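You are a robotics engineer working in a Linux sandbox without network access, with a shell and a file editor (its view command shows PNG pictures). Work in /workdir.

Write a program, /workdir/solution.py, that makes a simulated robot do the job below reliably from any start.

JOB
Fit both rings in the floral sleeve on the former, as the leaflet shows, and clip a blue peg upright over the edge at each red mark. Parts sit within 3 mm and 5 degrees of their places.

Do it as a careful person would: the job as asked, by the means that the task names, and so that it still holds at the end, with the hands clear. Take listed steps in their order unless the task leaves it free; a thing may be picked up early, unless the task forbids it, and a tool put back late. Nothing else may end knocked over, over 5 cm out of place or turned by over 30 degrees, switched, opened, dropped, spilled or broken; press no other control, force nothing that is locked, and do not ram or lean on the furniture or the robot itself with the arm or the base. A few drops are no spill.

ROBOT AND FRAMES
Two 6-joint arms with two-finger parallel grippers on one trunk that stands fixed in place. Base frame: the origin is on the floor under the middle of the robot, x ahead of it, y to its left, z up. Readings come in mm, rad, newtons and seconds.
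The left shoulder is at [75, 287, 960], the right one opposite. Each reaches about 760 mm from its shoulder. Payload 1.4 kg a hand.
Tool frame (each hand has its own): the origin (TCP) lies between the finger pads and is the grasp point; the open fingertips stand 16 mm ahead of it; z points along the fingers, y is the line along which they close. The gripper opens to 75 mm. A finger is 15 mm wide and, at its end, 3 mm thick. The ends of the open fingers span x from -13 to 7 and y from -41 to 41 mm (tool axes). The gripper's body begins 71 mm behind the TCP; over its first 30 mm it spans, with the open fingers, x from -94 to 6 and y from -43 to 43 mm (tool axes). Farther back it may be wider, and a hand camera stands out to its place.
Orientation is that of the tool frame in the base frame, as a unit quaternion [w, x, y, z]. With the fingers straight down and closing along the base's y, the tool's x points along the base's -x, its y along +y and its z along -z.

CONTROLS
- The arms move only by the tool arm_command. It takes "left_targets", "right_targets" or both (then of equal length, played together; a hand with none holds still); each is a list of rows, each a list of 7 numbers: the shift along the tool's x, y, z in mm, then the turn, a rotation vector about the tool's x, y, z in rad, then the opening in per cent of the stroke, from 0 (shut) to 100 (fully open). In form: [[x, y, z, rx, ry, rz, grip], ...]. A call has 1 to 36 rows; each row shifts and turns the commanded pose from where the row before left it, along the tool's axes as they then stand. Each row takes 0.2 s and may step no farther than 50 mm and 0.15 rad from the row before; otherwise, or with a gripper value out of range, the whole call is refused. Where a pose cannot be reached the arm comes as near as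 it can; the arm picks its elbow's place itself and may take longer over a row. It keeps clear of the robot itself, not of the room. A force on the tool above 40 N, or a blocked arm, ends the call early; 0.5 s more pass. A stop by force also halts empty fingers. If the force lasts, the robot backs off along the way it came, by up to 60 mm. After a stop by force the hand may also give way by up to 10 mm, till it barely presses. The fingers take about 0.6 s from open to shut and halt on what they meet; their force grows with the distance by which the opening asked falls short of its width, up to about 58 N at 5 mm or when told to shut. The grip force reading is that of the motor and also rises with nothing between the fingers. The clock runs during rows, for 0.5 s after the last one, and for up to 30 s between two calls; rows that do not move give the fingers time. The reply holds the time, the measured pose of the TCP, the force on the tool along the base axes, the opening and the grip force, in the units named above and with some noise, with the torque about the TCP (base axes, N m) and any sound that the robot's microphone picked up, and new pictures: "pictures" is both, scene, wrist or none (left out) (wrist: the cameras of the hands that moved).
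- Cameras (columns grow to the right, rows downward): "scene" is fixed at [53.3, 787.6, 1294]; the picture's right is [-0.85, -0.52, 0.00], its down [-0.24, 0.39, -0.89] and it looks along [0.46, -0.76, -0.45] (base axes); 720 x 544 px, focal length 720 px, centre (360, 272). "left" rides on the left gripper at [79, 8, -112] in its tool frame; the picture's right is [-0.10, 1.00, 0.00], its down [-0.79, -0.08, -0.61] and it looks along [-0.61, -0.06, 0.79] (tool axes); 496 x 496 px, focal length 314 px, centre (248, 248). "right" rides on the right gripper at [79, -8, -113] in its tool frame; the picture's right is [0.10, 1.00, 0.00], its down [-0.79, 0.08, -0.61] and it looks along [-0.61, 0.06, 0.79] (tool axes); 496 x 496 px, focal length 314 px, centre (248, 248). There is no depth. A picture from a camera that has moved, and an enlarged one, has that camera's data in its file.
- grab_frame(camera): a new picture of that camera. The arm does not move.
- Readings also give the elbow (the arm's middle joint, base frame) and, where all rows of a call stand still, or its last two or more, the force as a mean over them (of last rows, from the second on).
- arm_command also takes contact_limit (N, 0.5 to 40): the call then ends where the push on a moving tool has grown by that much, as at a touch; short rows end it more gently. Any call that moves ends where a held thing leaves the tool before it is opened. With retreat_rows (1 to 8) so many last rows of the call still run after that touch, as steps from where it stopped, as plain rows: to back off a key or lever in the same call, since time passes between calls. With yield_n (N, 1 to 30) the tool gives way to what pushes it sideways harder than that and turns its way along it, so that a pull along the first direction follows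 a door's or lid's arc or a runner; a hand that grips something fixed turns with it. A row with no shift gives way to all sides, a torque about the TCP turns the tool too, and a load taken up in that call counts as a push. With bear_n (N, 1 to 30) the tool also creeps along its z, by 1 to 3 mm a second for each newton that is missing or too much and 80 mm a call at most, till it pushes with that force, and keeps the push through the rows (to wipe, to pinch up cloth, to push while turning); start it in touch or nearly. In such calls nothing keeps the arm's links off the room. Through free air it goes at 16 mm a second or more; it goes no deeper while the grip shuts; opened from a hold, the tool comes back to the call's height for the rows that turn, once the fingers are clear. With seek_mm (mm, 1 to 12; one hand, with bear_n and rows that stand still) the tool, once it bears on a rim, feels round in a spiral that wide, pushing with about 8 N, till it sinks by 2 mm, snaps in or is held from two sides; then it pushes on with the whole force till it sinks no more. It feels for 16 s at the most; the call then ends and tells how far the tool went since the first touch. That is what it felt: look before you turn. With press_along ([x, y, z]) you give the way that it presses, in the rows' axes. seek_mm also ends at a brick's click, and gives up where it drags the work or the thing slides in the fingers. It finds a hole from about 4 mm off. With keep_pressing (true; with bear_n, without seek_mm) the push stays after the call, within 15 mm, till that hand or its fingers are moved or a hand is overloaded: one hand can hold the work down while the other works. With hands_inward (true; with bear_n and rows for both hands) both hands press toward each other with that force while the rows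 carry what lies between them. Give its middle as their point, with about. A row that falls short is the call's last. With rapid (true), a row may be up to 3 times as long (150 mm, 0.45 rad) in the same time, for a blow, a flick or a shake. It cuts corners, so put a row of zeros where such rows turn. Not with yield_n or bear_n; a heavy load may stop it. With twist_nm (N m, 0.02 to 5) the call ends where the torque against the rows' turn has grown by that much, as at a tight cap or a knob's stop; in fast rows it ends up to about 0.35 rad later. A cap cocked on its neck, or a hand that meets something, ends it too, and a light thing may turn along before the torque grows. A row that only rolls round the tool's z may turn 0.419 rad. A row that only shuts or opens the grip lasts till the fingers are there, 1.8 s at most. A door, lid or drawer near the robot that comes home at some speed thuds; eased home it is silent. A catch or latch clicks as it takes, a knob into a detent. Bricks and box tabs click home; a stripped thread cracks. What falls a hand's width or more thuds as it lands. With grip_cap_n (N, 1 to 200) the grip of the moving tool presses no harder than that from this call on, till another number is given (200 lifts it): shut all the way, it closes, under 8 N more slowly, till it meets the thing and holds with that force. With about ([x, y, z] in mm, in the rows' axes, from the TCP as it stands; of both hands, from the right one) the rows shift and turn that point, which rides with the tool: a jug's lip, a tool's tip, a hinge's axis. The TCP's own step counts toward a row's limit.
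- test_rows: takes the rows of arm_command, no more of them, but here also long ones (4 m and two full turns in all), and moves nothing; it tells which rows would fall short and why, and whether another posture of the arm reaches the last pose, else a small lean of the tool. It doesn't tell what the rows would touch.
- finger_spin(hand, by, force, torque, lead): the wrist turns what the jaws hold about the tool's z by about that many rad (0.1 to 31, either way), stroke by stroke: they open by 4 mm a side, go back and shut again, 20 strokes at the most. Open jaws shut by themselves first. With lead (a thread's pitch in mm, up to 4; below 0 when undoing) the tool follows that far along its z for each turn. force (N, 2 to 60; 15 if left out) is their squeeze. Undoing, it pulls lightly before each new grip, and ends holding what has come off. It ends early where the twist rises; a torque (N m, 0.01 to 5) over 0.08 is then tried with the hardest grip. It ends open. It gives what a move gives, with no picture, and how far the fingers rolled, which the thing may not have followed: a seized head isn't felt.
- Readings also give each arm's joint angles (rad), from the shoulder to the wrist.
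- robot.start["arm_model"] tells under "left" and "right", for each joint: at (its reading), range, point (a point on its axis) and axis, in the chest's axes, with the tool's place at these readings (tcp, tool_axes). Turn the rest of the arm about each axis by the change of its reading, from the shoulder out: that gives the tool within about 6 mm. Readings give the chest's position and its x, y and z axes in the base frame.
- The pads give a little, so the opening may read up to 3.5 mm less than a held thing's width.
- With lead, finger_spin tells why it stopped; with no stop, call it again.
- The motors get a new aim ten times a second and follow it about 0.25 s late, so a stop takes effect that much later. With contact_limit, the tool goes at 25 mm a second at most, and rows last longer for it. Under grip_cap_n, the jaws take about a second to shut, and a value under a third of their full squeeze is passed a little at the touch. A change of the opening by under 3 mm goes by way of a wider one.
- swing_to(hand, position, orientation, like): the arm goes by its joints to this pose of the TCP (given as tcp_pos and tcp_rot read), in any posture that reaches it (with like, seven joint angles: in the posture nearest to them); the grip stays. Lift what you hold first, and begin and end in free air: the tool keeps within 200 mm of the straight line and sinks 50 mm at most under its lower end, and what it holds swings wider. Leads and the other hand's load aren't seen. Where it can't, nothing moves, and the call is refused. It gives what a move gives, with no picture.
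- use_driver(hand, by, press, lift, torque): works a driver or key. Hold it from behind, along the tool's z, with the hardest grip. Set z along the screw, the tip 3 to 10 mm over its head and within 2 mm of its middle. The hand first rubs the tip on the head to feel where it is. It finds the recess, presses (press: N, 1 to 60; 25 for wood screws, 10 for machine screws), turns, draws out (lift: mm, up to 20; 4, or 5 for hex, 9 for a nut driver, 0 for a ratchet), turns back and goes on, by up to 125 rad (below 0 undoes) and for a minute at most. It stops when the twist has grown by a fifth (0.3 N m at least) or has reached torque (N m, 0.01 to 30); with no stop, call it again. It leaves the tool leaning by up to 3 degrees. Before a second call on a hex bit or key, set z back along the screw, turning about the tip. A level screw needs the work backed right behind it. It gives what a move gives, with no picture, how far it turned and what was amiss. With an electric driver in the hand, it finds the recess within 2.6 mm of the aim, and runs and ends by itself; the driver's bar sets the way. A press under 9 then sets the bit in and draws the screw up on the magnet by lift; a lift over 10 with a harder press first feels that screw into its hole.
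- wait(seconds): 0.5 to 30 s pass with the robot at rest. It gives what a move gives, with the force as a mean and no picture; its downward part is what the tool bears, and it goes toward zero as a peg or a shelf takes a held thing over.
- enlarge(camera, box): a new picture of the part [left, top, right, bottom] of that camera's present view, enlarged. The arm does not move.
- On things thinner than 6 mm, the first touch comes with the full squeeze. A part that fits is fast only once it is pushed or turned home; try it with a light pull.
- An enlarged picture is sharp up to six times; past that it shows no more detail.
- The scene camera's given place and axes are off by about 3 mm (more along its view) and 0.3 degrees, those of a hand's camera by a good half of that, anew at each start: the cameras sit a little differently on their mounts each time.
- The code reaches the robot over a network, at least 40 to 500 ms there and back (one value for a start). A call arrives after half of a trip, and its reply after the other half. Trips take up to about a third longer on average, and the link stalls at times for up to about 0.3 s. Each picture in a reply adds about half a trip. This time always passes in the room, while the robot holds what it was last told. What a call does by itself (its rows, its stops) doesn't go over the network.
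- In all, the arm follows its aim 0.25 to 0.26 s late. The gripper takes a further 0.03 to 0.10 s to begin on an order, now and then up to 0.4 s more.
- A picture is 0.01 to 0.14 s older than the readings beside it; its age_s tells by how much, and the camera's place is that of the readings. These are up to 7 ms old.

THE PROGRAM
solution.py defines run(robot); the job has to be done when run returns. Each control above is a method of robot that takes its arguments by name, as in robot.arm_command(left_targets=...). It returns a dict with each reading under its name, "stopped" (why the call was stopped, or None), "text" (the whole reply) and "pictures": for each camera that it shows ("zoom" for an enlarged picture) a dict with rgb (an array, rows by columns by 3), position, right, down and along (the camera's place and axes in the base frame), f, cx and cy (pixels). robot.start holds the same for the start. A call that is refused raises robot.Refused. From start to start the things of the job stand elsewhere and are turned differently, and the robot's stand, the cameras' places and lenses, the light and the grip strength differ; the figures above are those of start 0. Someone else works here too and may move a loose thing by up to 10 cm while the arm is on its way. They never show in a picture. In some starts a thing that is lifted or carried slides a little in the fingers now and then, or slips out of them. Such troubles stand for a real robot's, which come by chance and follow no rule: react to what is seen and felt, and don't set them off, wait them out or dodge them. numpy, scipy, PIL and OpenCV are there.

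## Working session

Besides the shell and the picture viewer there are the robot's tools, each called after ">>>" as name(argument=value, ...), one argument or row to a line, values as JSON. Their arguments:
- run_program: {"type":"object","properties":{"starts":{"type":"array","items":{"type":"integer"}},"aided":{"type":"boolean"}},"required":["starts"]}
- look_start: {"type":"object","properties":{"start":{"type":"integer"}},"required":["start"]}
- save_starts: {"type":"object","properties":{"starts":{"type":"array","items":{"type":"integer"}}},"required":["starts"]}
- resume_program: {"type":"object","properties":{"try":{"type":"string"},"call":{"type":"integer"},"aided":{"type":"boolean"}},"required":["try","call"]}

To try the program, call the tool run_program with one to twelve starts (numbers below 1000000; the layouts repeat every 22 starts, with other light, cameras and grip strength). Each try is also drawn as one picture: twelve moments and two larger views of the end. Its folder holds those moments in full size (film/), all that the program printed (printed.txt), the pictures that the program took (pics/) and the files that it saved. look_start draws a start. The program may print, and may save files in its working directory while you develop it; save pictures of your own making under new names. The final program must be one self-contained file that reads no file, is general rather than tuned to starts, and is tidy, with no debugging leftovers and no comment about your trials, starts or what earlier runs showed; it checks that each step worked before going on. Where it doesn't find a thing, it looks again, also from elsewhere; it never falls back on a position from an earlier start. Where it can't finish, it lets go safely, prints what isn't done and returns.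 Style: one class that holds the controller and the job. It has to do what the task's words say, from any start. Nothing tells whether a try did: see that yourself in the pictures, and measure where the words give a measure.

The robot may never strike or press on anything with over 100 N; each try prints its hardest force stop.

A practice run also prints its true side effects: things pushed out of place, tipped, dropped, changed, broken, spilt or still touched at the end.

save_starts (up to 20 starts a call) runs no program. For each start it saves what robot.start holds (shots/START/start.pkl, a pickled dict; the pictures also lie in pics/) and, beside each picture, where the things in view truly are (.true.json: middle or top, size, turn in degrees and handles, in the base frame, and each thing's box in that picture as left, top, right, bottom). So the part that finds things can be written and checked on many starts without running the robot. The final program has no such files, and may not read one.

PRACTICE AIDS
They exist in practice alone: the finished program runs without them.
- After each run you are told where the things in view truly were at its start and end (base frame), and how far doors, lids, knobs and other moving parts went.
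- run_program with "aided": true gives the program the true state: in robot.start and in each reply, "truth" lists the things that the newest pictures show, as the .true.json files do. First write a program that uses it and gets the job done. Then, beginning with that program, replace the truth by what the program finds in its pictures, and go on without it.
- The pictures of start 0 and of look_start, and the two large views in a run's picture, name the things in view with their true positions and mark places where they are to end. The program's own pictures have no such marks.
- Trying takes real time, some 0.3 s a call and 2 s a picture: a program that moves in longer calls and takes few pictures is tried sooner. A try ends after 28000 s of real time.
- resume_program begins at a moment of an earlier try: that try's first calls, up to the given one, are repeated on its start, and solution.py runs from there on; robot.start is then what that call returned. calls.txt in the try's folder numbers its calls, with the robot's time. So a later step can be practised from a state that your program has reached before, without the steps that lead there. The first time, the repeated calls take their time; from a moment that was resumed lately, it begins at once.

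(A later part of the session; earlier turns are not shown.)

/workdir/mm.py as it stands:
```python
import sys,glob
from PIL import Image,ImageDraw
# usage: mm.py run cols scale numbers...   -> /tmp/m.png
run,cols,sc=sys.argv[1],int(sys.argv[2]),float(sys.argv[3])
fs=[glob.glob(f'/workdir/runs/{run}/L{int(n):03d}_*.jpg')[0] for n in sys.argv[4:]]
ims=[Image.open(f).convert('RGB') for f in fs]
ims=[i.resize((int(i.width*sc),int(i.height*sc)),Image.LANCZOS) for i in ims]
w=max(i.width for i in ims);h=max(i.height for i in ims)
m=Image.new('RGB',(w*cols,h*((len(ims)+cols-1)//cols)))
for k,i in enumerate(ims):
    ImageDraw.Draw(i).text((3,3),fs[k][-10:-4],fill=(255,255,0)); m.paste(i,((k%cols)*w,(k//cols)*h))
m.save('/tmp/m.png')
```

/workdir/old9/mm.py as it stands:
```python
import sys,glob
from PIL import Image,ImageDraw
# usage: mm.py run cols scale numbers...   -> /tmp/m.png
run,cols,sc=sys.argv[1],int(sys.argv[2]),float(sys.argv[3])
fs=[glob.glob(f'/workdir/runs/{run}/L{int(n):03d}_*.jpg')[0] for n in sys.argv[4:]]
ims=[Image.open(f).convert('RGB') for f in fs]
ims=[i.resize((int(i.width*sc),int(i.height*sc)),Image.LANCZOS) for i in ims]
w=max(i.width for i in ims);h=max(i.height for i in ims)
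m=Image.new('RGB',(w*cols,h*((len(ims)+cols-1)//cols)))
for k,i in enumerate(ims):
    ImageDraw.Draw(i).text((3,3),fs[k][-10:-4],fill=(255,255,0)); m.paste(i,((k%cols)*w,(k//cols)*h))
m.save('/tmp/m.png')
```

>>> run_program(
  starts=[1,14,3,16],
  aided=true,
)

```text
start 1: the program ran to its end; ended at 663 s after 542 calls; force stops 0; side effects: none; picture: runs/049_start1/film.png
truly, at the start (base frame, mm): plain ring middle [579.0, 285.0, 767.0], turned -90.0 degrees; floral sleeve middle [684.0, 130.0, 807.0], turned -90.0 degrees; spoked ring middle [679.0, -300.0, 773.0], turned -90.0 degrees; blue peg middle [512.0, -196.0, 806.0], turned 0.0 degrees; blue peg middle [512.0, -227.0, 806.0], turned 0.0 degrees; blue peg middle [512.0, -258.0, 806.0], turned 0.0 degrees; blue peg middle [512.0, -289.0, 806.0], turned 0.0 degrees; blue peg middle [512.0, -320.0, 806.0], turned 0.0 degrees; blue peg middle [512.0, -351.0, 806.0], turned 0.0 degrees; blue peg middle [512.0, -382.0, 806.0], turned 0.0 degrees; blue peg middle [512.0, -413.0, 806.0], turned 0.0 degrees; blue peg middle [512.0, -444.0, 806.0], turned 0.0 degrees; blue peg lever middle [504.0, -444.0, 803.0], turned to 9.7 degrees (shut 0.0, open 15.0); blue peg lever middle [504.0, -413.0, 803.0], turned to 9.7 degrees (shut 0.0, open 15.0); blue peg lever middle [504.0, -382.0, 803.0], turned to 9.7 degrees (shut 0.0, open 15.0); blue peg lever middle [504.0, -351.0, 803.0], turned to 9.7 degrees (shut 0.0, open 15.0)
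truly, at the end (base frame, mm): floral sleeve middle [685.0, -58.0, 830.0], turned -121.0 degrees; spoked ring middle [685.0, -59.0, 888.0], turned -85.0 degrees; blue peg middle [620.0, -14.0, 908.0], turned 66.0 degrees; blue peg middle [665.0, 17.0, 905.0], turned 115.0 degrees; blue peg middle [718.0, 12.0, 907.0], turned 55.0 degrees; blue peg middle [756.0, -26.0, 907.0], turned 25.0 degrees; blue peg middle [760.0, -79.0, 905.0], turned 31.0 degrees; blue peg middle [729.0, -123.0, 906.0], turned -106.0 degrees; blue peg middle [677.0, -137.0, 904.0], turned 170.0 degrees; blue peg middle [630.0, -115.0, 906.0], turned 131.0 degrees; blue peg middle [607.0, -66.0, 906.0], turned 97.0 degrees; blue peg lever middle [627.0, -19.0, 905.0], turned to 12.2 degrees (shut 0.0, open 15.0); blue peg lever middle [667.0, 9.0, 902.0], turned to 13.2 degrees (shut 0.0, open 15.0); blue peg lever middle [615.0, -65.0, 904.0], turned to 12.4 degrees (shut 0.0, open 15.0); blue peg lever middle [715.0, 5.0, 904.0], turned to 11.3 degrees (shut 0.0, open 15.0); blue peg lever middle [636.0, -109.0, 904.0], turned to 11.6 degrees (shut 0.0, open 15.0)
truly, parts that move: blue peg lever turns from 0 (shut) to 15 (open) degrees: 9.7 at the start, 9.6 to 9.7 on the way, 9.6 at the end; blue peg lever turns from 0 (shut) to 15 (open) degrees: 9.7 at the start, 9.6 to 9.7 on the way, 9.6 at the end; blue peg lever turns from 0 (shut) to 15 (open) degrees: 9.7 at the start, 9.5 to 9.7 on the way, 9.5 at the end; blue peg lever turns from 0 (shut) to 15 (open) degrees: 9.7 at the start, 9.5 to 9.7 on the way, 9.5 at the end; blue peg lever turns from 0 (shut) to 15 (open) degrees: 9.7 at the start, 9.5 to 9.7 on the way, 9.5 at the end; blue peg lever turns from 0 (shut) to 15 (open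) degrees: 9.7 at the start, 9.5 to 9.7 on the way, 9.5 at the end; blue peg lever turns from 0 (shut) to 15 (open) degrees: 9.7 at the start, 9.6 to 9.7 on the way, 9.6 at the end; blue peg lever turns from 0 (shut) to 15 (open) degrees: 9.7 at the start, 9.6 to 9.7 on the way, 9.6 at the end
turn_former: the fingers do not get down beside the post
Done.

start 14: the program ran to its end; ended at 729 s after 578 calls; force stops 0; side effects: none; picture: runs/049_start14/film.png
truly, at the start (base frame, mm): plain ring middle [579.0, 235.0, 767.0], turned -90.0 degrees; floral sleeve middle [684.0, 80.0, 807.0], turned -90.0 degrees; spoked ring middle [679.0, -350.0, 773.0], turned -90.0 degrees; blue peg middle [512.0, -246.0, 806.0], turned 0.0 degrees; blue peg middle [512.0, -277.0, 806.0], turned 0.0 degrees; blue peg middle [512.0, -308.0, 806.0], turned 0.0 degrees; blue peg middle [512.0, -339.0, 806.0], turned 0.0 degrees; blue peg middle [512.0, -370.0, 806.0], turned 0.0 degrees; blue peg middle [512.0, -401.0, 806.0], turned 0.0 degrees; blue peg middle [512.0, -432.0, 806.0], turned 0.0 degrees; blue peg middle [512.0, -463.0, 806.0], turned 0.0 degrees; blue peg middle [512.0, -494.0, 806.0], turned 0.0 degrees; blue peg lever middle [504.0, -494.0, 803.0], turned to 9.7 degrees (shut 0.0, open 15.0); blue peg lever middle [504.0, -463.0, 803.0], turned to 9.7 degrees (shut 0.0, open 15.0); blue peg lever middle [504.0, -432.0, 803.0], turned to 9.7 degrees (shut 0.0, open 15.0); blue peg lever middle [504.0, -401.0, 803.0], turned to 9.7 degrees (shut 0.0, open 15.0)
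truly, at the end (base frame, mm): floral sleeve middle [685.0, -108.0, 830.0], turned -128.0 degrees; spoked ring middle [685.0, -109.0, 888.0], turned -86.0 degrees; blue peg middle [622.0, -62.0, 906.0], turned 67.0 degrees; blue peg middle [666.0, -33.0, 906.0], turned 157.0 degrees; blue peg middle [718.0, -38.0, 908.0], turned 77.0 degrees; blue peg middle [756.0, -76.0, 907.0], turned 85.0 degrees; blue peg middle [760.0, -129.0, 907.0], turned 45.0 degrees; blue peg middle [731.0, -172.0, 906.0], turned 42.0 degrees; blue peg middle [679.0, -187.0, 906.0], turned 38.0 degrees; blue peg middle [630.0, -164.0, 907.0], turned -26.0 degrees; blue peg middle [607.0, -116.0, 908.0], turned -82.0 degrees; blue peg lever middle [635.0, -159.0, 905.0], turned to 10.7 degrees (shut 0.0, open 15.0); blue peg lever middle [629.0, -67.0, 904.0], turned to 12.5 degrees (shut 0.0, open 15.0); blue peg lever middle [668.0, -41.0, 903.0], turned to 12.6 degrees (shut 0.0, open 15.0); blue peg lever middle [680.0, -179.0, 903.0], turned to 10.4 degrees (shut 0.0, open 15.0); blue peg lever middle [615.0, -115.0, 905.0], turned to 11.5 degrees (shut 0.0, open 15.0)
truly, parts that move: blue peg lever turns from 0 (shut) to 15 (open) degrees: 9.7 at the start, 9.5 to 9.7 on the way, 9.5 at the end; blue peg lever turns from 0 (shut) to 15 (open) degrees: 9.7 at the start, 9.5 to 9.7 on the way, 9.5 at the end; blue peg lever turns from 0 (shut) to 15 (open) degrees: 9.7 at the start, 9.5 to 9.7 on the way, 9.5 at the end; blue peg lever turns from 0 (shut) to 15 (open) degrees: 9.7 at the start, 9.5 to 9.7 on the way, 9.5 at the end; blue peg lever turns from 0 (shut) to 15 (open) degrees: 9.7 at the start, 9.5 to 9.7 on the way, 9.5 at the end; blue peg lever turns from 0 (shut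) to 15 (open) degrees: 9.7 at the start, 9.5 to 9.7 on the way, 9.5 at the end; blue peg lever turns from 0 (shut) to 15 (open) degrees: 9.7 at the start, 9.5 to 9.7 on the way, 9.5 at the end; blue peg lever turns from 0 (shut) to 15 (open) degrees: 9.7 at the start, 9.5 to 9.7 on the way, 9.5 at the end
Not done: the peg at mark 7 sits amiss.

start 3: the program ran to its end; ended at 723 s after 573 calls; force stops 0; side effects: none; picture: runs/049_start3/film.png
truly, at the start (base frame, mm): plain ring middle [429.0, 235.0, 767.0], turned -90.0 degrees; floral sleeve middle [534.0, 80.0, 807.0], turned -90.0 degrees; spoked ring middle [529.0, -350.0, 773.0], turned -90.0 degrees; blue peg middle [362.0, -246.0, 806.0], turned 0.0 degrees; blue peg middle [362.0, -277.0, 806.0], turned 0.0 degrees; blue peg middle [362.0, -308.0, 806.0], turned 0.0 degrees; blue peg middle [362.0, -339.0, 806.0], turned 0.0 degrees; blue peg middle [362.0, -370.0, 806.0], turned 0.0 degrees; blue peg middle [362.0, -401.0, 806.0], turned 0.0 degrees; blue peg middle [362.0, -432.0, 806.0], turned 0.0 degrees; blue peg middle [362.0, -463.0, 806.0], turned 0.0 degrees; blue peg middle [362.0, -494.0, 806.0], turned 0.0 degrees; blue peg lever middle [354.0, -339.0, 803.0], turned to 9.7 degrees (shut 0.0, open 15.0); blue peg lever middle [354.0, -308.0, 803.0], turned to 9.7 degrees (shut 0.0, open 15.0); blue peg lever middle [354.0, -370.0, 803.0], turned to 9.7 degrees (shut 0.0, open 15.0); blue peg lever middle [354.0, -277.0, 803.0], turned to 9.7 degrees (shut 0.0, open 15.0)
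truly, at the end (base frame, mm): floral sleeve middle [534.0, -108.0, 830.0], turned -131.0 degrees; spoked ring middle [534.0, -109.0, 888.0], turned -91.0 degrees; blue peg middle [473.0, -159.0, 907.0], turned 113.0 degrees; blue peg middle [607.0, -136.0, 905.0], turned -47.0 degrees; blue peg middle [522.0, -32.0, 906.0], turned 89.0 degrees; blue peg middle [476.0, -56.0, 905.0], turned 49.0 degrees; blue peg middle [574.0, -42.0, 907.0], turned -3.0 degrees; blue peg middle [607.0, -83.0, 907.0], turned -42.0 degrees; blue peg middle [572.0, -176.0, 906.0], turned -140.0 degrees; blue peg middle [519.0, -185.0, 906.0], turned 154.0 degrees; blue peg middle [455.0, -108.0, 908.0], turned -2.0 degrees; blue peg lever middle [523.0, -39.0, 903.0], turned to 12.6 degrees (shut 0.0, open 15.0); blue peg lever middle [482.0, -61.0, 903.0], turned to 13.6 degrees (shut 0.0, open 15.0); blue peg lever middle [479.0, -154.0, 904.0], turned to 10.7 degrees (shut 0.0, open 15.0); blue peg lever middle [520.0, -178.0, 903.0], turned to 9.8 degrees (shut 0.0, open 15.0); blue peg lever middle [570.0, -49.0, 905.0], turned to 11.0 degrees (shut 0.0, open 15.0)
truly, parts that move: blue peg lever turns from 0 (shut) to 15 (open) degrees: 9.7 at the start, 9.5 to 9.7 on the way, 9.5 at the end; blue peg lever turns from 0 (shut) to 15 (open) degrees: 9.7 at the start, 9.5 to 9.7 on the way, 9.5 at the end; blue peg lever turns from 0 (shut) to 15 (open) degrees: 9.7 at the start, 9.5 to 9.7 on the way, 9.5 at the end; blue peg lever turns from 0 (shut) to 15 (open) degrees: 9.7 at the start, 9.5 to 9.7 on the way, 9.5 at the end; blue peg lever turns from 0 (shut) to 15 (open) degrees: 9.7 at the start, 9.5 to 9.7 on the way, 9.5 at the end; blue peg lever turns from 0 (shut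) to 15 (open) degrees: 9.6 at the start, 9.5 to 9.6 on the way, 9.5 at the end; blue peg lever turns from 0 (shut) to 15 (open) degrees: 9.6 at the start, 9.6 to 9.6 on the way, 9.6 at the end; blue peg lever turns from 0 (shut) to 15 (open) degrees: 9.6 at the start, 9.5 to 9.6 on the way, 9.5 at the end
Not done: the peg at mark 5 sits amiss.

start 16: the program ran to its end; ended at 843 s after 515 calls; force stops 0; side effects: none; picture: runs/049_start16/film.png
truly, at the start (base frame, mm): plain ring middle [579.0, 385.0, 767.0], turned -90.0 degrees; floral sleeve middle [779.0, 231.0, 807.0], turned -98.0 degrees; spoked ring middle [679.0, -200.0, 773.0], turned -90.0 degrees; blue peg middle [512.0, -96.0, 806.0], turned 0.0 degrees; blue peg middle [512.0, -127.0, 806.0], turned 0.0 degrees; blue peg middle [512.0, -158.0, 806.0], turned 0.0 degrees; blue peg middle [512.0, -189.0, 806.0], turned 0.0 degrees; blue peg middle [512.0, -220.0, 806.0], turned 0.0 degrees; blue peg middle [512.0, -251.0, 806.0], turned 0.0 degrees; blue peg middle [512.0, -282.0, 806.0], turned 0.0 degrees; blue peg middle [512.0, -313.0, 806.0], turned 0.0 degrees; blue peg middle [512.0, -344.0, 806.0], turned 0.0 degrees; blue peg lever middle [504.0, -344.0, 803.0], turned to 9.7 degrees (shut 0.0, open 15.0); blue peg lever middle [504.0, -96.0, 803.0], turned to 9.7 degrees (shut 0.0, open 15.0); blue peg lever middle [504.0, -313.0, 803.0], turned to 9.7 degrees (shut 0.0, open 15.0); blue peg lever middle [504.0, -127.0, 803.0], turned to 9.7 degrees (shut 0.0, open 15.0)
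truly, at the end (base frame, mm): floral sleeve middle [685.0, 42.0, 830.0], turned -141.0 degrees; spoked ring middle [685.0, 41.0, 888.0], turned -91.0 degrees; blue peg middle [625.0, -9.0, 904.0], turned -5.0 degrees; blue peg middle [757.0, 13.0, 904.0], turned 49.0 degrees; blue peg middle [672.0, 118.0, 907.0], turned 147.0 degrees; blue peg middle [625.0, 92.0, 907.0], turned 56.0 degrees; blue peg middle [724.0, 108.0, 906.0], turned 4.0 degrees; blue peg middle [758.0, 67.0, 907.0], turned -10.0 degrees; blue peg middle [723.0, -27.0, 905.0], turned -23.0 degrees; blue peg middle [671.0, -36.0, 904.0], turned 19.0 degrees; blue peg middle [606.0, 41.0, 905.0], turned 78.0 degrees; blue peg lever middle [631.0, 87.0, 904.0], turned to 12.5 degrees (shut 0.0, open 15.0); blue peg lever middle [673.0, 110.0, 904.0], turned to 12.4 degrees (shut 0.0, open 15.0); blue peg lever middle [614.0, 41.0, 903.0], turned to 12.4 degrees (shut 0.0, open 15.0); blue peg lever middle [720.0, 102.0, 903.0], turned to 11.9 degrees (shut 0.0, open 15.0); blue peg lever middle [631.0, -4.0, 902.0], turned to 11.5 degrees (shut 0.0, open 15.0)
truly, parts that move: blue peg lever turns from 0 (shut) to 15 (open) degrees: 9.7 at the start, 9.5 to 9.7 on the way, 9.5 at the end; blue peg lever turns from 0 (shut) to 15 (open) degrees: 9.7 at the start, 9.5 to 9.7 on the way, 9.5 at the end; blue peg lever turns from 0 (shut) to 15 (open) degrees: 9.7 at the start, 9.5 to 9.7 on the way, 9.5 at the end; blue peg lever turns from 0 (shut) to 15 (open) degrees: 9.7 at the start, 9.5 to 9.7 on the way, 9.5 at the end; blue peg lever turns from 0 (shut) to 15 (open) degrees: 9.7 at the start, 9.5 to 9.7 on the way, 9.5 at the end; blue peg lever turns from 0 (shut) to 15 (open) degrees: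 9.7 at the start, 9.5 to 9.7 on the way, 9.5 at the end; blue peg lever turns from 0 (shut) to 15 (open) degrees: 9.7 at the start, 9.6 to 9.7 on the way, 9.6 at the end; blue peg lever turns from 0 (shut) to 15 (open) degrees: 9.7 at the start, 9.6 to 9.7 on the way, 9.6 at the end
Done.
```

```bash
cd /workdir && python3 tm.py '049*'; for s in 1 14 3 16; do echo == $s; tail -12 runs/049_start$s/log.txt | grep -E "placed" | cut -d' ' -f3- | cut -c1-100; done
```

```text
== 049_start1
  151 t160 s+0(-0.2) -3.5   .    .    .    .    .    .    .    .  peg4[-0.1 -0.5 -0.8|-1 +0] turn +0.3
  193 t217 s+0(-0.0) -3.5 -4.5   .    .    .    .    .    .    .  peg5[-0.1 -0.3 -2.2|-0 +1] turn -2.4 -1.1
  223 t242 s+0(+0.1) -3.5 -2.5   .    .    .    .    .    .    .  peg5[-0.2 +0.2 -0.1|+0 +0] -0.1
  247 t271 s+0(-0.5) -3.5 -2.5 -3.5   .    .    .    .    .    .  peg6[+0.1 -0.8 -0.2|+0 +0] -0.3
  281 t313 s+0(+0.4) -2.5 -1.5 -2.5 -1.5   .    .    .    .    .  peg7[+0.1 +0.0 +0.1|-0 +0] turn +0.1
  328 t374 s+1(+1.0) -1.5 -0.5 -2.5 -0.5 -1.5   .    .    .    .  peg8[+0.3 +0.2 -0.7|-0 +1] TROUBLE the fingers do not get down beside the pos turn -0.4
  363 t421 s+1(+1.2) -1.5 -0.5 -2.5 -0.5 -1.5 -0.5   .    .    .  peg0[+0.6 +0.1 +1.4|+0 +1] hold +1.2
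  410 t482 s+1(+1.4) -0.5 -0.5 -1.5 -0.5 -1.5 +0.5 +0.5   .    .  peg1[+0.6 -0.1 +1.1|+0 +1] turn hold +0.6
  479 t571 s+2(+2.2) +0.5 +0.5 -1.5 +0.5 +0.5 +1.5 +1.5 -0.5   .  peg2[+0.2 -0.8 -1.0|-0 +2] turn turn +1.2 -1.6 -0.8
  523 t630 s+3(+3.0) +1.5 +1.5 -0.5 +0.5 -0.5 +1.5 +1.5 -0.5 +2.5 peg3[+0.3 +1.2 +1.1|-1 -0] hold +0.5
       end s+1(+1.6) +0.5 +0.5 -1.5 +0.5 -0.5 +1.5 +1.5 -0.5 +2.5  PRESS
== 049_start14
  180 t190 s+0(+0.1) -2.5   .    .    .    .    .    .    .    .  peg4[-0.1 +0.2 +0.0|-1 +0] turn -0.0
  225 t251 s+0(+0.3) -2.5 -2.5   .    .    .    .    .    .    .  peg5[-0.0 +0.2 +0.2|-1 +0] turn turn +0.1
  256 t290 s+0(+0.1) -2.5 -2.5 -3.5   .    .    .    .    .    .  peg6[-0.2 +0.9 -0.0|-0 -0] -1.7 +2.2 -0.9
  297 t342 s+0(+0.6) -1.5 -1.5 -2.5 -3.5   .    .    .    .    .  peg7[+0.4 +0.9 -2.2|-1 +0] turn -2.0 -1.6 -0.9
  348 t391 s+0(+0.8) -1.5 -1.5 -2.5 -1.5   .    .    .    .    .  peg7[+0.2 +1.0 +0.3|-1 +0] -1.0 +5.2 -2.3 +1.6 -1.6 +1.5
  383 t441 s+1(+1.4) -0.5 -1.5 -2.5 -1.5 -0.5   .    .    .    .  peg8[-0.6 -0.9 +0.6|+1 +0] turn +0.8
  417 t490 s+1(+1.0) -0.5 -1.5 -2.5 -1.5 -0.5 -1.5   .    .    .  peg0[+0.5 -0.2 +0.1|+1 +1] hold +1.6 -0.1
  456 t547 s+1(+1.4) +0.5 -0.5 -1.5 -0.5 -0.5 -1.5 +0.5   .    .  peg1[+0.6 +0.2 +1.6|-1 +1] turn hold +1.0
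  513 t627 s+2(+2.5) +1.5 +0.5 -1.5 +0.5 +0.5 +0.5 +1.5 -0.5   .  peg2[+0.2 -0.3 -0.6|-1 +1] turn turn -0.8
  576 t727 s+1(+0.7) +2.5 +1.5 +0.5 +0.5 +1.5 +1.5 +2.5 +0.5 +0.5 peg3[+0.4 -0.8 +0.6|-3 -1] hold -0.2 PRESS
       end s+1(+0.7) +2.5 +1.5 +0.5 +0.5 +1.5 +1.5 +2.5 +0.5 +0.5 
== 049_start16
  159 t222 s+0(+0.1) -3.5   .    .    .    .    .    .    .    .  peg4[-0.2 +1.1 -1.0|-0 -0] turn -0.8
  197 t283 s+0(-0.4) -3.5 -3.5   .    .    .    .    .    .    .  peg5[-0.5 -0.0 -1.6|+0 -0] turn -0.8
  223 t327 s+0(+0.6) -3.5 -3.5 -2.5   .    .    .    .    .    .  peg6[-0.1 +1.2 -1.1|+0 -0] -0.6
  265 t391 s+1(+0.8) -2.5 -3.5 -2.5 -2.5   .    .    .    .    .  peg7[-0.5 +0.6 -1.1|-0 -0] turn -0.4
  311 t473 s+1(+0.8) -2.5 -3.5 -2.5 -2.5 -3.5   .    .    .    .  peg8[+0.2 +0.2 -1.9|+1 +0] turn hold -1.3 -0.2
  351 t547 s+1(+1.0) -2.5 -2.5 -2.5 -2.5 -3.5 -0.5   .    .    .  peg0[+0.5 +0.6 +0.2|-0 +1] hold +0.0
  409 t643 s+2(+1.5) -0.5 -1.5 -1.5 -1.5 -2.5 -0.5 -1.5   .    .  peg1[+0.4 +1.6 -0.4|-1 -2] turn hold +3.1 -0.8
  446 t715 s+2(+1.9) -0.5 -1.5 -0.5 -0.5 -0.5 +1.5 +0.5 +0.5   .  peg2[+0.9 +0.6 +0.0|+0 +0] turn hold +0.8
  496 t803 s+2(+2.3) +0.5 -0.5 -0.5 -0.5 -1.5 +0.5 -0.5 +0.5 +1.5 peg3[+0.5 +0.8 +0.0|-1 -0] hold -1.3 +0.1
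       end s+1(+0.9) -0.5 -1.5 -1.5 -0.5 -1.5 +1.5 +0.5 +1.5 +1.5  PRESS
== 049_start3
  175 t180 s+0(+1.2) -1.5   .    .    .    .    .    .    .    .  peg4[-0.6 -0.1 +0.9|-0 -0] turn -0.1
  209 t224 s+0(+0.6) -1.5 -2.5   .    .    .    .    .    .    .  peg5[-0.7 +0.3 +0.0|-1 -1] turn +0.2
  247 t272 s+0(+0.8) -1.5 -2.5 -0.5   .    .    .    .    .    .  peg6[-0.6 -0.3 +0.7|+0 +0] +1.2 +1.3 +0.7
  288 t322 s+1(+1.9) -0.5 -1.5 -0.5 -1.5   .    .    .    .    .  peg7[-2.5 +1.2 +1.1|-2 -1] turn -2.1 -0.4
  310 t341 s+1(+2.1) +0.5 -0.5 -0.5 -0.5   .    .    .    .    .  peg7[+0.1 -0.2 +0.7|-1 +0] +0.8
  356 t404 s+1(+1.3) +0.5 -0.5 +0.5 +0.5 -2.5   .    .    .    .  peg8[+0.1 +1.0 -0.8|-1 +0] turn hold +0.4
  386 t454 s+1(+1.7) +1.5 +0.5 +0.5 -0.5 -2.5 -0.5   .    .    .  peg0[+0.3 +0.3 +0.8|-1 +1] hold +0.9
  426 t511 s+2(+1.7) +1.5 +0.5 +0.5 +0.5 -1.5 +0.5 +0.5   .    .  peg1[+0.4 -0.4 +0.8|-1 +1] turn hold +0.5
  478 t586 s+2(+2.2) +1.5 +0.5 +0.5 +0.5 -0.5 +2.5 +1.5 +0.5   .  peg2[+0.4 -0.8 +0.5|-2 +0] turn turn hold +0.8
  522 t651 s+2(+2.4) +2.5 +1.5 +1.5 +0.5 -1.5 +1.5 +1.5 +0.5 +4.5 peg3[+0.1 +3.7 -1.8|-2 -0] hold +2.4 -2.0 -0.1
  552 t688 s+2(+2.9) +3.5 +1.5 +1.5 +1.5 -0.5 +1.5 +1.5 +0.5 -0.5 peg3[+0.3 -0.1 -1.2|+3 +1] hold +0.5
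       end s+1(+0.5) +2.5 +1.5 +0.5 +0.5 -0.5 +1.5 +1.5 +0.5 -0.5  PRESS
== 1
placed sleeve [-0.75  0.28  0.8 ] 0.06 223 0.95
placed spoked [-0.14  0.07  0.39] 0.25 247 0.83
peg placed 4 [0.52 0.05 0.62] [-0.77  0.41  0.85] 45 0.8
peg placed 5 [0.4  1.37 0.3 ] [-1.35 -0.02  2.05] 59 0.88
peg placed 6 [-0.04 -0.7  -2.16] [-0.47  0.24  0.85] 50 0.96
peg placed 7 [-0.09 -0.28  0.35] [0.12 0.02 0.97] 53 0.75
peg placed 8 [-0.04  0.02 -1.35] [-0.02 -0.64 -3.3 ] 41 0.9
peg placed 0 [ 0.1   0.4  -0.04] [ 0.02 -0.92  3.21] 28 1.0
peg placed 1 [-0.05 -0.18  0.62] [-1.01  0.06 -3.4 ] 63 0.97
peg placed 2 [ 0.83  0.04 -2.05] [-0.08  1.69 -1.02] 56 0.84
peg placed 3 [0.19 1.59 1.67] [-1.47  0.65  1.79] 42 0.83
== 14
placed sleeve [0.16 1.11 0.68] 1.37 229 0.8
placed spoked [ 0.15 -0.07  0.33] 0.25 263 0.8
peg placed 4 [0.69 1.37 2.19] [-0.51  0.24  3.98] 43 0.88
peg placed 5 [0.45 0.88 1.75] [ 0.55 -0.02  0.82] 66 0.86
peg placed 6 [-0.25  1.12 -5.93] [0.16 0.5  1.11] 50 0.58
peg placed 7 [-0.81  2.18 -0.25] [0.78 0.25 3.98] 86 0.91
peg placed 8 [-1.51  1.17  0.56] [ 1.85  0.69 -2.02] 41 0.68
peg placed 0 [-0.29  1.04 -0.12] [ 1.42 -1.45  3.75] 30 0.83
peg placed 1 [0.16 1.22 2.02] [-0.9  -0.59 -3.22] 52 0.88
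peg placed 2 [0.95 0.38 0.13] [ 0.24 -0.61  0.89] 44 0.91
peg placed 3 [ 0.47 -0.8   0.6 ] [-2.51 -0.48 -2.12] 50 0.72
== 3
placed sleeve [0.26 1.25 0.46] 1.82 207 0.8
placed spoked [-0.01  0.31  0.67] 0.26 275 0.83
peg placed 4 [ 0.36 -1.03  3.09] [ 1.49 -0.33 -0.17] 59 0.81
peg placed 5 [0.39 0.02 1.58] [-0.97 -0.1   2.19] 51 0.94
peg placed 6 [-0.56 -0.78  1.01] [-1.09 -1.28 -1.44] 47 0.94
peg placed 7 [-1.59 -0.01  1.68] [-0.87 -0.53 -2.3 ] 57 0.61
peg placed 8 [-0.91  1.09 -1.18] [-0.1  -1.41 -5.79] 37 0.95
peg placed 0 [-0.54  0.6   1.13] [-1.21 -0.19  0.6 ] 45 0.71
peg placed 1 [ 1.53 -0.14  2.44] [-1.6   1.7  -1.72] 77 0.97
peg placed 2 [ 1.44 -0.41  0.45] [-0.69  0.91  1.36] 42 0.88
peg placed 3 [0.68 0.39 1.  ] [2.56 1.39 3.2 ] 50 0.7
== 16
placed sleeve [-0.14  0.72  0.89] 0.5 206 0.94
placed spoked [0.09 0.2  0.16] 0.2 268 0.82
peg placed 4 [ 0.39  1.73 -0.72] [-0.72  0.33 -0.24] 44 0.84
peg placed 5 [-0.01  0.59 -1.8 ] [0.16 0.49 1.09] 45 0.93
peg placed 6 [-0.49  1.19 -1.77] [ 0.37 -0.71 -1.02] 57 0.96
peg placed 7 [-0.75  0.48 -1.25] [ 0.03 -0.43  0.73] 42 0.81
peg placed 8 [-0.62  0.83 -1.81] [ 1.24 -0.23 -0.32] 38 0.95
peg placed 0 [-0.26  0.99 -0.36] [-0.56 -0.66  2.24] 50 0.92
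peg placed 1 [ 0.33  1.16 -0.86] [-1.01 -0.18 -0.19] 69 0.96
peg placed 2 [0.54 1.23 0.03] [ 0.55  0.27 -3.16] 44 0.95
peg placed 3 [0.53 1.43 0.62] [-1.15  0.62  0.19] 37 0.89
```

View /workdir/runs/049_start14/film.png

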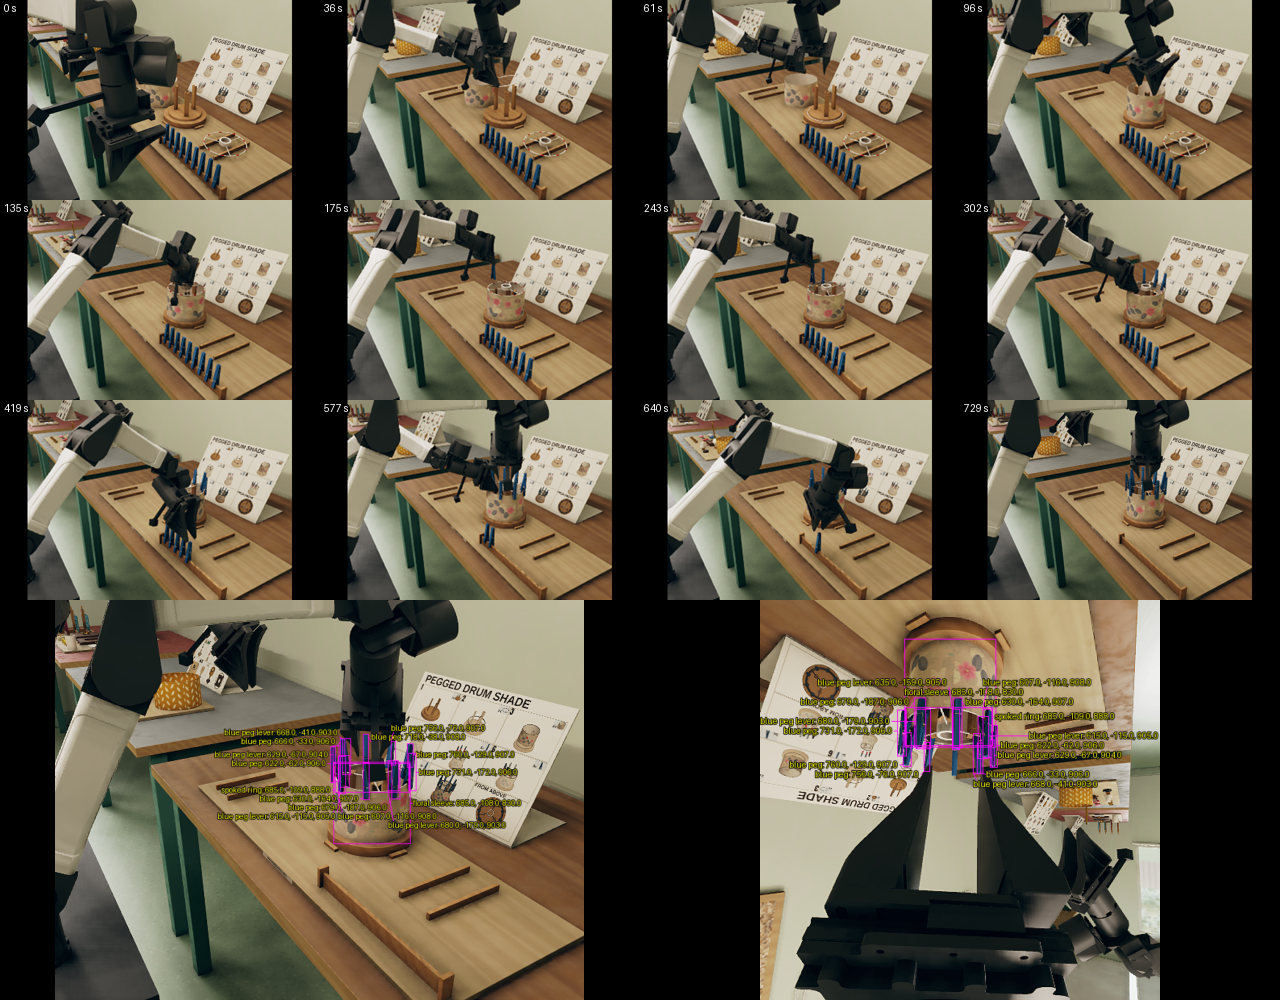

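```bash
cd /workdir && awk '/##### clip_peg right 3/,/##### press_home/' runs/049_start3/log.txt | grep -vE "LEVERS" | cut -c1-200 | sed -n 14,75p
```

```text
[491 t611]    settled 0 [0.4 0.7 0.9] [ 0.  -0.3  0.1]
[493 t612]   L163r sc0.74 [0.1 0.8 0.4][ 0.  -0.1  0.1] board:199/0.97 former:153/0.87 sleeve:100/0.91 spoked:211/0.94 8:26/1.00 1:18/0.94 5:84/0.95 4:59/0.83 2:45/0.78
[493 t612]   L163r sc0.55 [0.1 0.1 0. ][ 0.1 -0.   0.2] load:56/0.66
[494 t612]   L164l sc0.63 [-0.5  0.3  0.2][ 0. -0.  0.] board:107/0.95 former:167/0.84 sleeve:160/0.67 spoked:287/0.82 8:66/0.77 0:31/0.94 7:4/0.25 6:77/0.78 1:52/0.85 5:43/0.91 4:50/0.70 2:59/0.90
[494 t612]   L164l sc0.77 [-0.5 -0.3  0.1][-0.1  0.1 -0.3] load:49/0.96
[494 t612] peg error 22.0 [ 0.27 -0.65 -0.19] [ 0.01  0.19 -0.02]
[494 t612] ## hold down
[497 t617]   L165l sc0.51 [ 0.2 -0.1 -1.1][-0.3 -0.1 -0.2] board:21/0.95 sleeve:93/0.73 8:3/0.67 0:14/1.00 7:20/0.70 1:17/0.65 5:51/0.69 4:49/0.61 2:35/0.51
[497 t617]   L166l sc0.64 [ 0.4 -0.5 -0.9][-0.1  0.1 -0.3] board:21/0.90 sleeve:93/0.92 8:2/1.00 0:13/1.00 7:20/0.70 1:11/1.00 5:51/0.75 4:48/0.69 2:35/0.69
[497 t617] WIDE
[497 t617] SLID
[497 t617]   L166l sc0.59 [-2.1 -3.1  2.6][-6.6  5.3 -0.1] load:53/0.79
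[497 t617] press place left -95.92 47.25 26.44 14.6
[498 t618]    settled 1 [ 0.6 -0.9  1.7] [ 0.1 -0.2 -0.3]
[499 t618] TRUE sleeve [534.0, -108.0, 831.0] ring [ 534. -110.  888.] 0:+2.5 1:+1.5 2:+0.5 3:+22.5 4:+1.5 5:+0.5 6:+0.5 7:+0.5 8:-0.5
[499 t620]    settled 0 [ 0.9  0.2 -3.3] [-0.2 -0.2  0. ]
[500 t620] TRUE sleeve [534.0, -108.0, 831.0] ring [ 534. -110.  888.] 0:+2.5 1:+2.5 2:+0.5 3:+1.5 4:+2.5 5:+0.5 6:+1.5 7:+0.5 8:-0.5
[500 t622] SUNK right ahead,side,up [ 0.2 -1.4  2.4] [0.9 6.4 0.1] spare 113 trail [ -0.  -9.  13. -21.   6.   0.]
[501 t622] TRUE sleeve [534.0, -108.0, 831.0] ring [ 534. -110.  888.] 0:+2.5 1:+2.5 2:+0.5 3:+30.5 4:+2.5 5:+0.5 6:+1.5 7:+1.5 8:-0.5
[502 t624] TRUE sleeve [534.0, -108.0, 831.0] ring [ 534. -110.  888.] 0:+2.5 1:+2.5 2:+0.5 3:+22.5 4:+2.5 5:+0.5 6:+1.5 7:+1.5 8:-0.5
[504 t626]   L167r sc0.71 [-0.1  1.  -0.4][-0.1  0.1  0.1] board:184/0.93 former:99/0.82 sleeve:68/0.82 spoked:179/0.93 8:21/1.00 0:2/1.00 1:4/1.00 5:77/0.96 4:62/0.76 2:36/0.83
[504 t626] SLID
[504 t626]   L167r sc0.62 [ 3.5  6.  -4.3][ 9.1 -5.6  1. ] load:69/0.81
[505 t626] TRUE sleeve [534.0, -108.0, 831.0] ring [ 534. -110.  888.] 0:+2.5 1:+2.5 2:+0.5 3:+23.5 4:+2.5 5:+0.5 6:+1.5 7:+1.5 8:-0.5
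[506 t627] TRUE sleeve [534.0, -108.0, 831.0] ring [ 534. -110.  888.] 0:+2.5 1:+2.5 2:+0.5 3:+26.5 4:+2.5 5:+0.5 6:+1.5 7:+1.5 8:-0.5
[507 t629]    settled 3 [-0.2  0.3 -0.1] [ 0.2 -0.1  0. ]
[508 t629] TRUE sleeve [534.0, -108.0, 831.0] ring [ 534. -110.  888.] 0:+2.5 1:+2.5 2:+0.5 3:+2.5 4:+2.5 5:+0.5 6:+1.5 7:+1.5 8:-0.5
[508 t631] SUNK right ahead,side,up [-0.  0. -2.] [ 0.3 -0.7  0.1] spare 105 trail [  3. -17.  11. -13.   2.  -0.]
[509 t631] TRUE sleeve [534.0, -108.0, 831.0] ring [ 534. -110.  888.] 0:+2.5 1:+1.5 2:+0.5 3:+30.5 4:+2.5 5:+0.5 6:+1.5 7:+1.5 8:-0.5
[510 t632] TRUE sleeve [534.0, -108.0, 831.0] ring [ 534. -110.  888.] 0:+2.5 1:+1.5 2:+0.5 3:+25.5 4:+2.5 5:+0.5 6:+1.5 7:+1.5 8:-0.5
[512 t634]   L168r sc0.73 [-0.5  0.7  0.4][ 0.  -0.1  0.1] board:193/0.98 former:162/0.82 sleeve:106/0.92 spoked:214/0.96 8:31/0.90 1:23/1.00 5:84/0.98 4:59/0.76 2:54/0.87
[512 t634]   L168r sc0.60 [ 0.7  1.2 -0.4][-1.   1.   0.1] load:65/0.74
[513 t634] TRUE sleeve [534.0, -108.0, 831.0] ring [ 534. -110.  888.] 0:+2.5 1:+1.5 2:+0.5 3:+26.5 4:+2.5 5:+0.5 6:+1.5 7:+1.5 8:-0.5
[513 t635]    settled 1 [-0.7 -1.1 -0.1] [-0.3 -0.   0. ]
[514 t635] TRUE sleeve [534.0, -108.0, 831.0] ring [ 534. -110.  888.] 0:+2.5 1:+1.5 2:+0.5 3:+4.5 4:+2.5 5:+0.5 6:+1.5 7:+1.5 8:-0.5
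[514 t637] SUNK right ahead,side,up [ 0.2  0.8 -0.1] [ 0.4 -0.5 -0. ] spare 111 trail [ -2. -15.  13. -17.  -1.   1.]
[515 t637] TRUE sleeve [533.0, -109.0, 832.0] ring [ 535. -109.  889.] 0:+0.5 1:+0.5 2:-0.5 3:+4.5 4:+3.5 5:+3.5 6:+3.5 7:+2.5 8:-0.5
[515 t639] bearing left 3 3 [-1.1  0.1 -2. ] F [-3.0, 0.3, 2.3]
[516 t639] TRUE sleeve [533.0, -109.0, 831.0] ring [ 534. -109.  888.] 0:+0.5 1:+0.5 2:+0.5 3:+4.5 4:+3.5 5:+2.5 6:+2.5 7:+1.5 8:-1.5
[517 t643] TRUE sleeve [533.0, -108.0, 831.0] ring [ 534. -109.  888.] 0:+1.5 1:+1.5 2:+0.5 3:+4.5 4:+2.5 5:+1.5 6:+1.5 7:+0.5 8:-1.5
[521 t651]   L169l sc0.56 [-0.3 -1.   0.4][ 0.  -0.1 -0.4] board:147/0.95 former:260/0.83 sleeve:619/0.63
[521 t651] shade moved [-1.92  2.26  1.26] [0.9  1.01 0.  ] 0.63
[521 t651]   L170l sc0.63 [-1.  -1.2 -0. ][ 0.  -0.2 -0.3] board:150/0.95 former:283/0.81 sleeve:212/0.79 spoked:253/0.86 8:66/0.64 0:19/0.79 7:18/0.39 6:71/0.87 1:53/0.79 5:54/0.93 4:59/0.64 2:60/0.7
[522 t651]   L171r sc0.71 [-0.2 -1.1  1.4][-0.1  0.1 -0.2] board:202/0.98 former:145/0.84 sleeve:93/0.89 spoked:213/0.94 8:28/0.89 0:3/0.33 1:27/1.00 5:82/0.91 4:60/0.78 2:40/0.85 3:83/0.67
[522 t651] RISE 2.35 0.81
[522 t651] placed spoked [-0.04 -0.22  0.69] 0.24 213 0.94
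[522 t651] placed sleeve [-0.6   1.51  2.36] 0.81 93 0.89
[522 t651] peg placed 3 [ 0.08  3.66 -1.83] [-1.62 -0.19  3.37] 83 0.67
[525 t654]   L172r sc0.71 [-0.  -0.5  0.5][ 0.1 -0.1 -0.1] board:204/0.95 former:152/0.76 sleeve:103/0.88 spoked:204/0.91 8:30/0.97 0:7/1.00 1:22/1.00 5:81/0.90 4:60/0.92 2:29/0.79 3:74/0.82
[527 t656]    settled 1 [-0.5 -0.9  1.2] [-0.1  0.1 -0.3]
[528 t656] TRUE sleeve [533.0, -108.0, 831.0] ring [ 534. -109.  888.] 0:+1.5 1:+1.5 2:+0.5 3:+30.5 4:+2.5 5:+1.5 6:+1.5 7:+0.5 8:-0.5
[528 t658] grip 6.6 50.0
[529 t658] TRUE sleeve [533.0, -108.0, 831.0] ring [ 534. -109.  888.] 0:+1.5 1:+1.5 2:+0.5 3:+41.5 4:+2.5 5:+1.5 6:+1.5 7:+0.5 8:-0.5
[531 t660]   L173r sc0.74 [ 0.5 -0.1 -0. ][-0.  0.  0.] board:194/0.99 former:132/0.80 sleeve:101/0.86 spoked:216/0.97 8:27/0.96 1:30/0.93 5:84/0.95 4:59/0.88 2:51/0.84
[531 t660]   L173r sc0.64 [ 0.5 -0.   0.4][-1.5 -1.1 -0.4] load:68/0.84
[532 t660]   L174l sc0.61 [-0.3  0.6  0.2][ 0.  -0.   0.1] board:113/0.92 former:213/0.82 sleeve:161/0.65 spoked:269/0.78 8:64/0.78 0:33/0.94 7:11/0.82 6:77/0.83 1:53/0.81 5:48/0.90 4:50/0.70 2:59/0.9
[532 t660]   L174l sc0.79 [-0.5 -0.5  0.2][-0.2  0.1 -1.3] load:41/0.98
[533 t660] TRUE sleeve [533.0, -108.0, 831.0] ring [ 534. -109.  888.] 0:+1.5 1:+1.5 2:+0.5 3:+20.5 4:+2.5 5:+1.5 6:+1.5 7:+0.5 8:-0.5
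[534 t662] TRUE sleeve [533.0, -108.0, 831.0] ring [ 534. -109.  888.] 0:+1.5 1:+1.5 2:+0.5 3:+22.5 4:+2.5 5:+1.5 6:+1.5 7:+0.5 8:-0.5
[534 t663]    settled 1 [-0.7 -1.3  0.9] [-0.5  0.3 -0. ]
[536 t664]   L175r sc0.73 [ 0.1  0.2 -0.5][-0.  0. -0.] board:199/0.97 former:156/0.82 sleeve:102/0.86 spoked:206/0.96 8:26/0.88 0:4/1.00 1:20/1.00 5:82/0.90 4:60/0.90 2:39/0.90
[536 t664]   L175r sc0.59 [0.2 0.  0.1][0.1 0.  0.3] load:59/0.75
```

```bash
cd /workdir && cat > ps.py <<'EOF'
import glob,re,sys,numpy as np
num=lambda s:[float(x) for x in re.findall(r'-?\d+\.?\d*',s)]
for f in sorted(glob.glob(f'/workdir/runs/{sys.argv[1]}/log.txt')):
    L=open(f).read().split('\n'); out=[]; mark=None
    for i,l in enumerate(L):
        if '##### clip_peg' in l: mark=l.split()[-1]
        if '##### press' in l or '##### turn' in l: mark=None
        if 'shade moved' in l and mark:
            s=''
            for m in L[i+1:i+8]:
                if 'RISE' in m: break
                r=re.search(r' L\d+([lr]).* %s:(\d+)/([\d.]+)'%mark,m)
                if r: s+=f'{r[1]}{r[2]}/{r[3][1:] if r[3][0]=="0" else "1"}'
            out.append(s+' s%s'%l.split()[-1][1:])
    print(f[14:-8],' | '.join(out))
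EOF
python3 ps.py '04[89]*'; grep -c SLID runs/04[89]*/log.txt; grep -c WIDE runs/04[89]*/log.txt; grep -h "SURPRISE" runs/04[89]*/log.txt | cut -c1-100
```

```text
048_start0  s.89 |  s.88 |  s.89 | l39/.92r59/.76 s.9 | r43/.95l29/.97 s.63 | l28/.79r22/.95 s.89 | l66/.86r45/.78 s.87 | r49/.78l91/.66 s.8 | l66/.89r79/.71 s.77
048_start11  s.83 |  s.88 |  s.83 | l57/.95r56/.91 s.86 | r42/.38 s.74 | r44/.59 s.81 | l27/.81 s.83 | l70/.84r42/.98 s.88 | r44/.86l87/.68 s.76 | l61/.89r56/.75 s.77
048_start2  s.83 |  s.87 |  s.85 | l41/.95r50/.88 s.89 | r42/.95l16/1 s.88 | l27/.81r12/.92 s.84 | l81/.91r45/.96 s.87 | r42/.93l90/.59 s.84 | r42/.86l90/.63 s.87 | l57/.81r78/.64 s.81
048_start9  s.87 |  s.88 | l58/1r89/.97 s.87 | l53/.83r50/.92 s.86 | l14/1r23/1 s.85 |  s.86 |  s.84 | l48/.81r48/.96 s.85 | l52/.98r67/.90 s.85
049_start1  s.83 |  s.86 |  s.87 | l53/1r87/.87 s.87 | l53/.96r42/.98 s.87 |  s.84 |  s.82 |  s.85 | l50/.82r57/.96 s.84 | l40/.95r70/1 s.6
049_start14  s.86 |  s.89 | l50/.96r82/.65 s.81 | l42/.86r40/.57 s.86 | l41/.90r40/.60 s.83 | l7/1 s.84 |  s.82 |  s.88 | l49/.88r54/.76 s.81 | l37/.95r65/1 s.66
049_start16  s.9 |  s.86 |  s.9 | l38/.97r55/.96 s.94 | r52/.75 s.83 | l29/.83 s.91 | l70/.87r39/.95 s.91 | r43/.88l85/.68 s.87 | l63/.90r54/.74 s.85
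049_start3  s.81 |  s.9 |  s.73 | l46/.76r46/.83 s.77 | l47/.60r47/.81 s.84 | r46/.85 s.74 | l52/.85r25/.96 s.54 | l45/.80r53/.72 s.82 | r42/.83l89/.60l89/.57 s.83 | l53/.70r83/.67 s.63 | l50/.42r73/.58 s.59
runs/048_start0/log.txt:1
runs/048_start11/log.txt:0
runs/048_start2/log.txt:0
runs/048_start9/log.txt:1
runs/049_start1/log.txt:0
runs/049_start14/log.txt:0
runs/049_start16/log.txt:1
runs/049_start3/log.txt:3
runs/048_start0/log.txt:1
runs/048_start11/log.txt:2
runs/048_start2/log.txt:0
runs/048_start9/log.txt:0
runs/049_start1/log.txt:1
runs/049_start14/log.txt:1
runs/049_start16/log.txt:0
runs/049_start3/log.txt:6
[255 t357] SURPRISE right [-0.03 -0.66 -3.29] [-0.19  0.34 -0.18]
```

```bash
cd /workdir && python3 mm.py 049_start3 3 1 166 167 169 170 171 164
```

```text
(no output)
```

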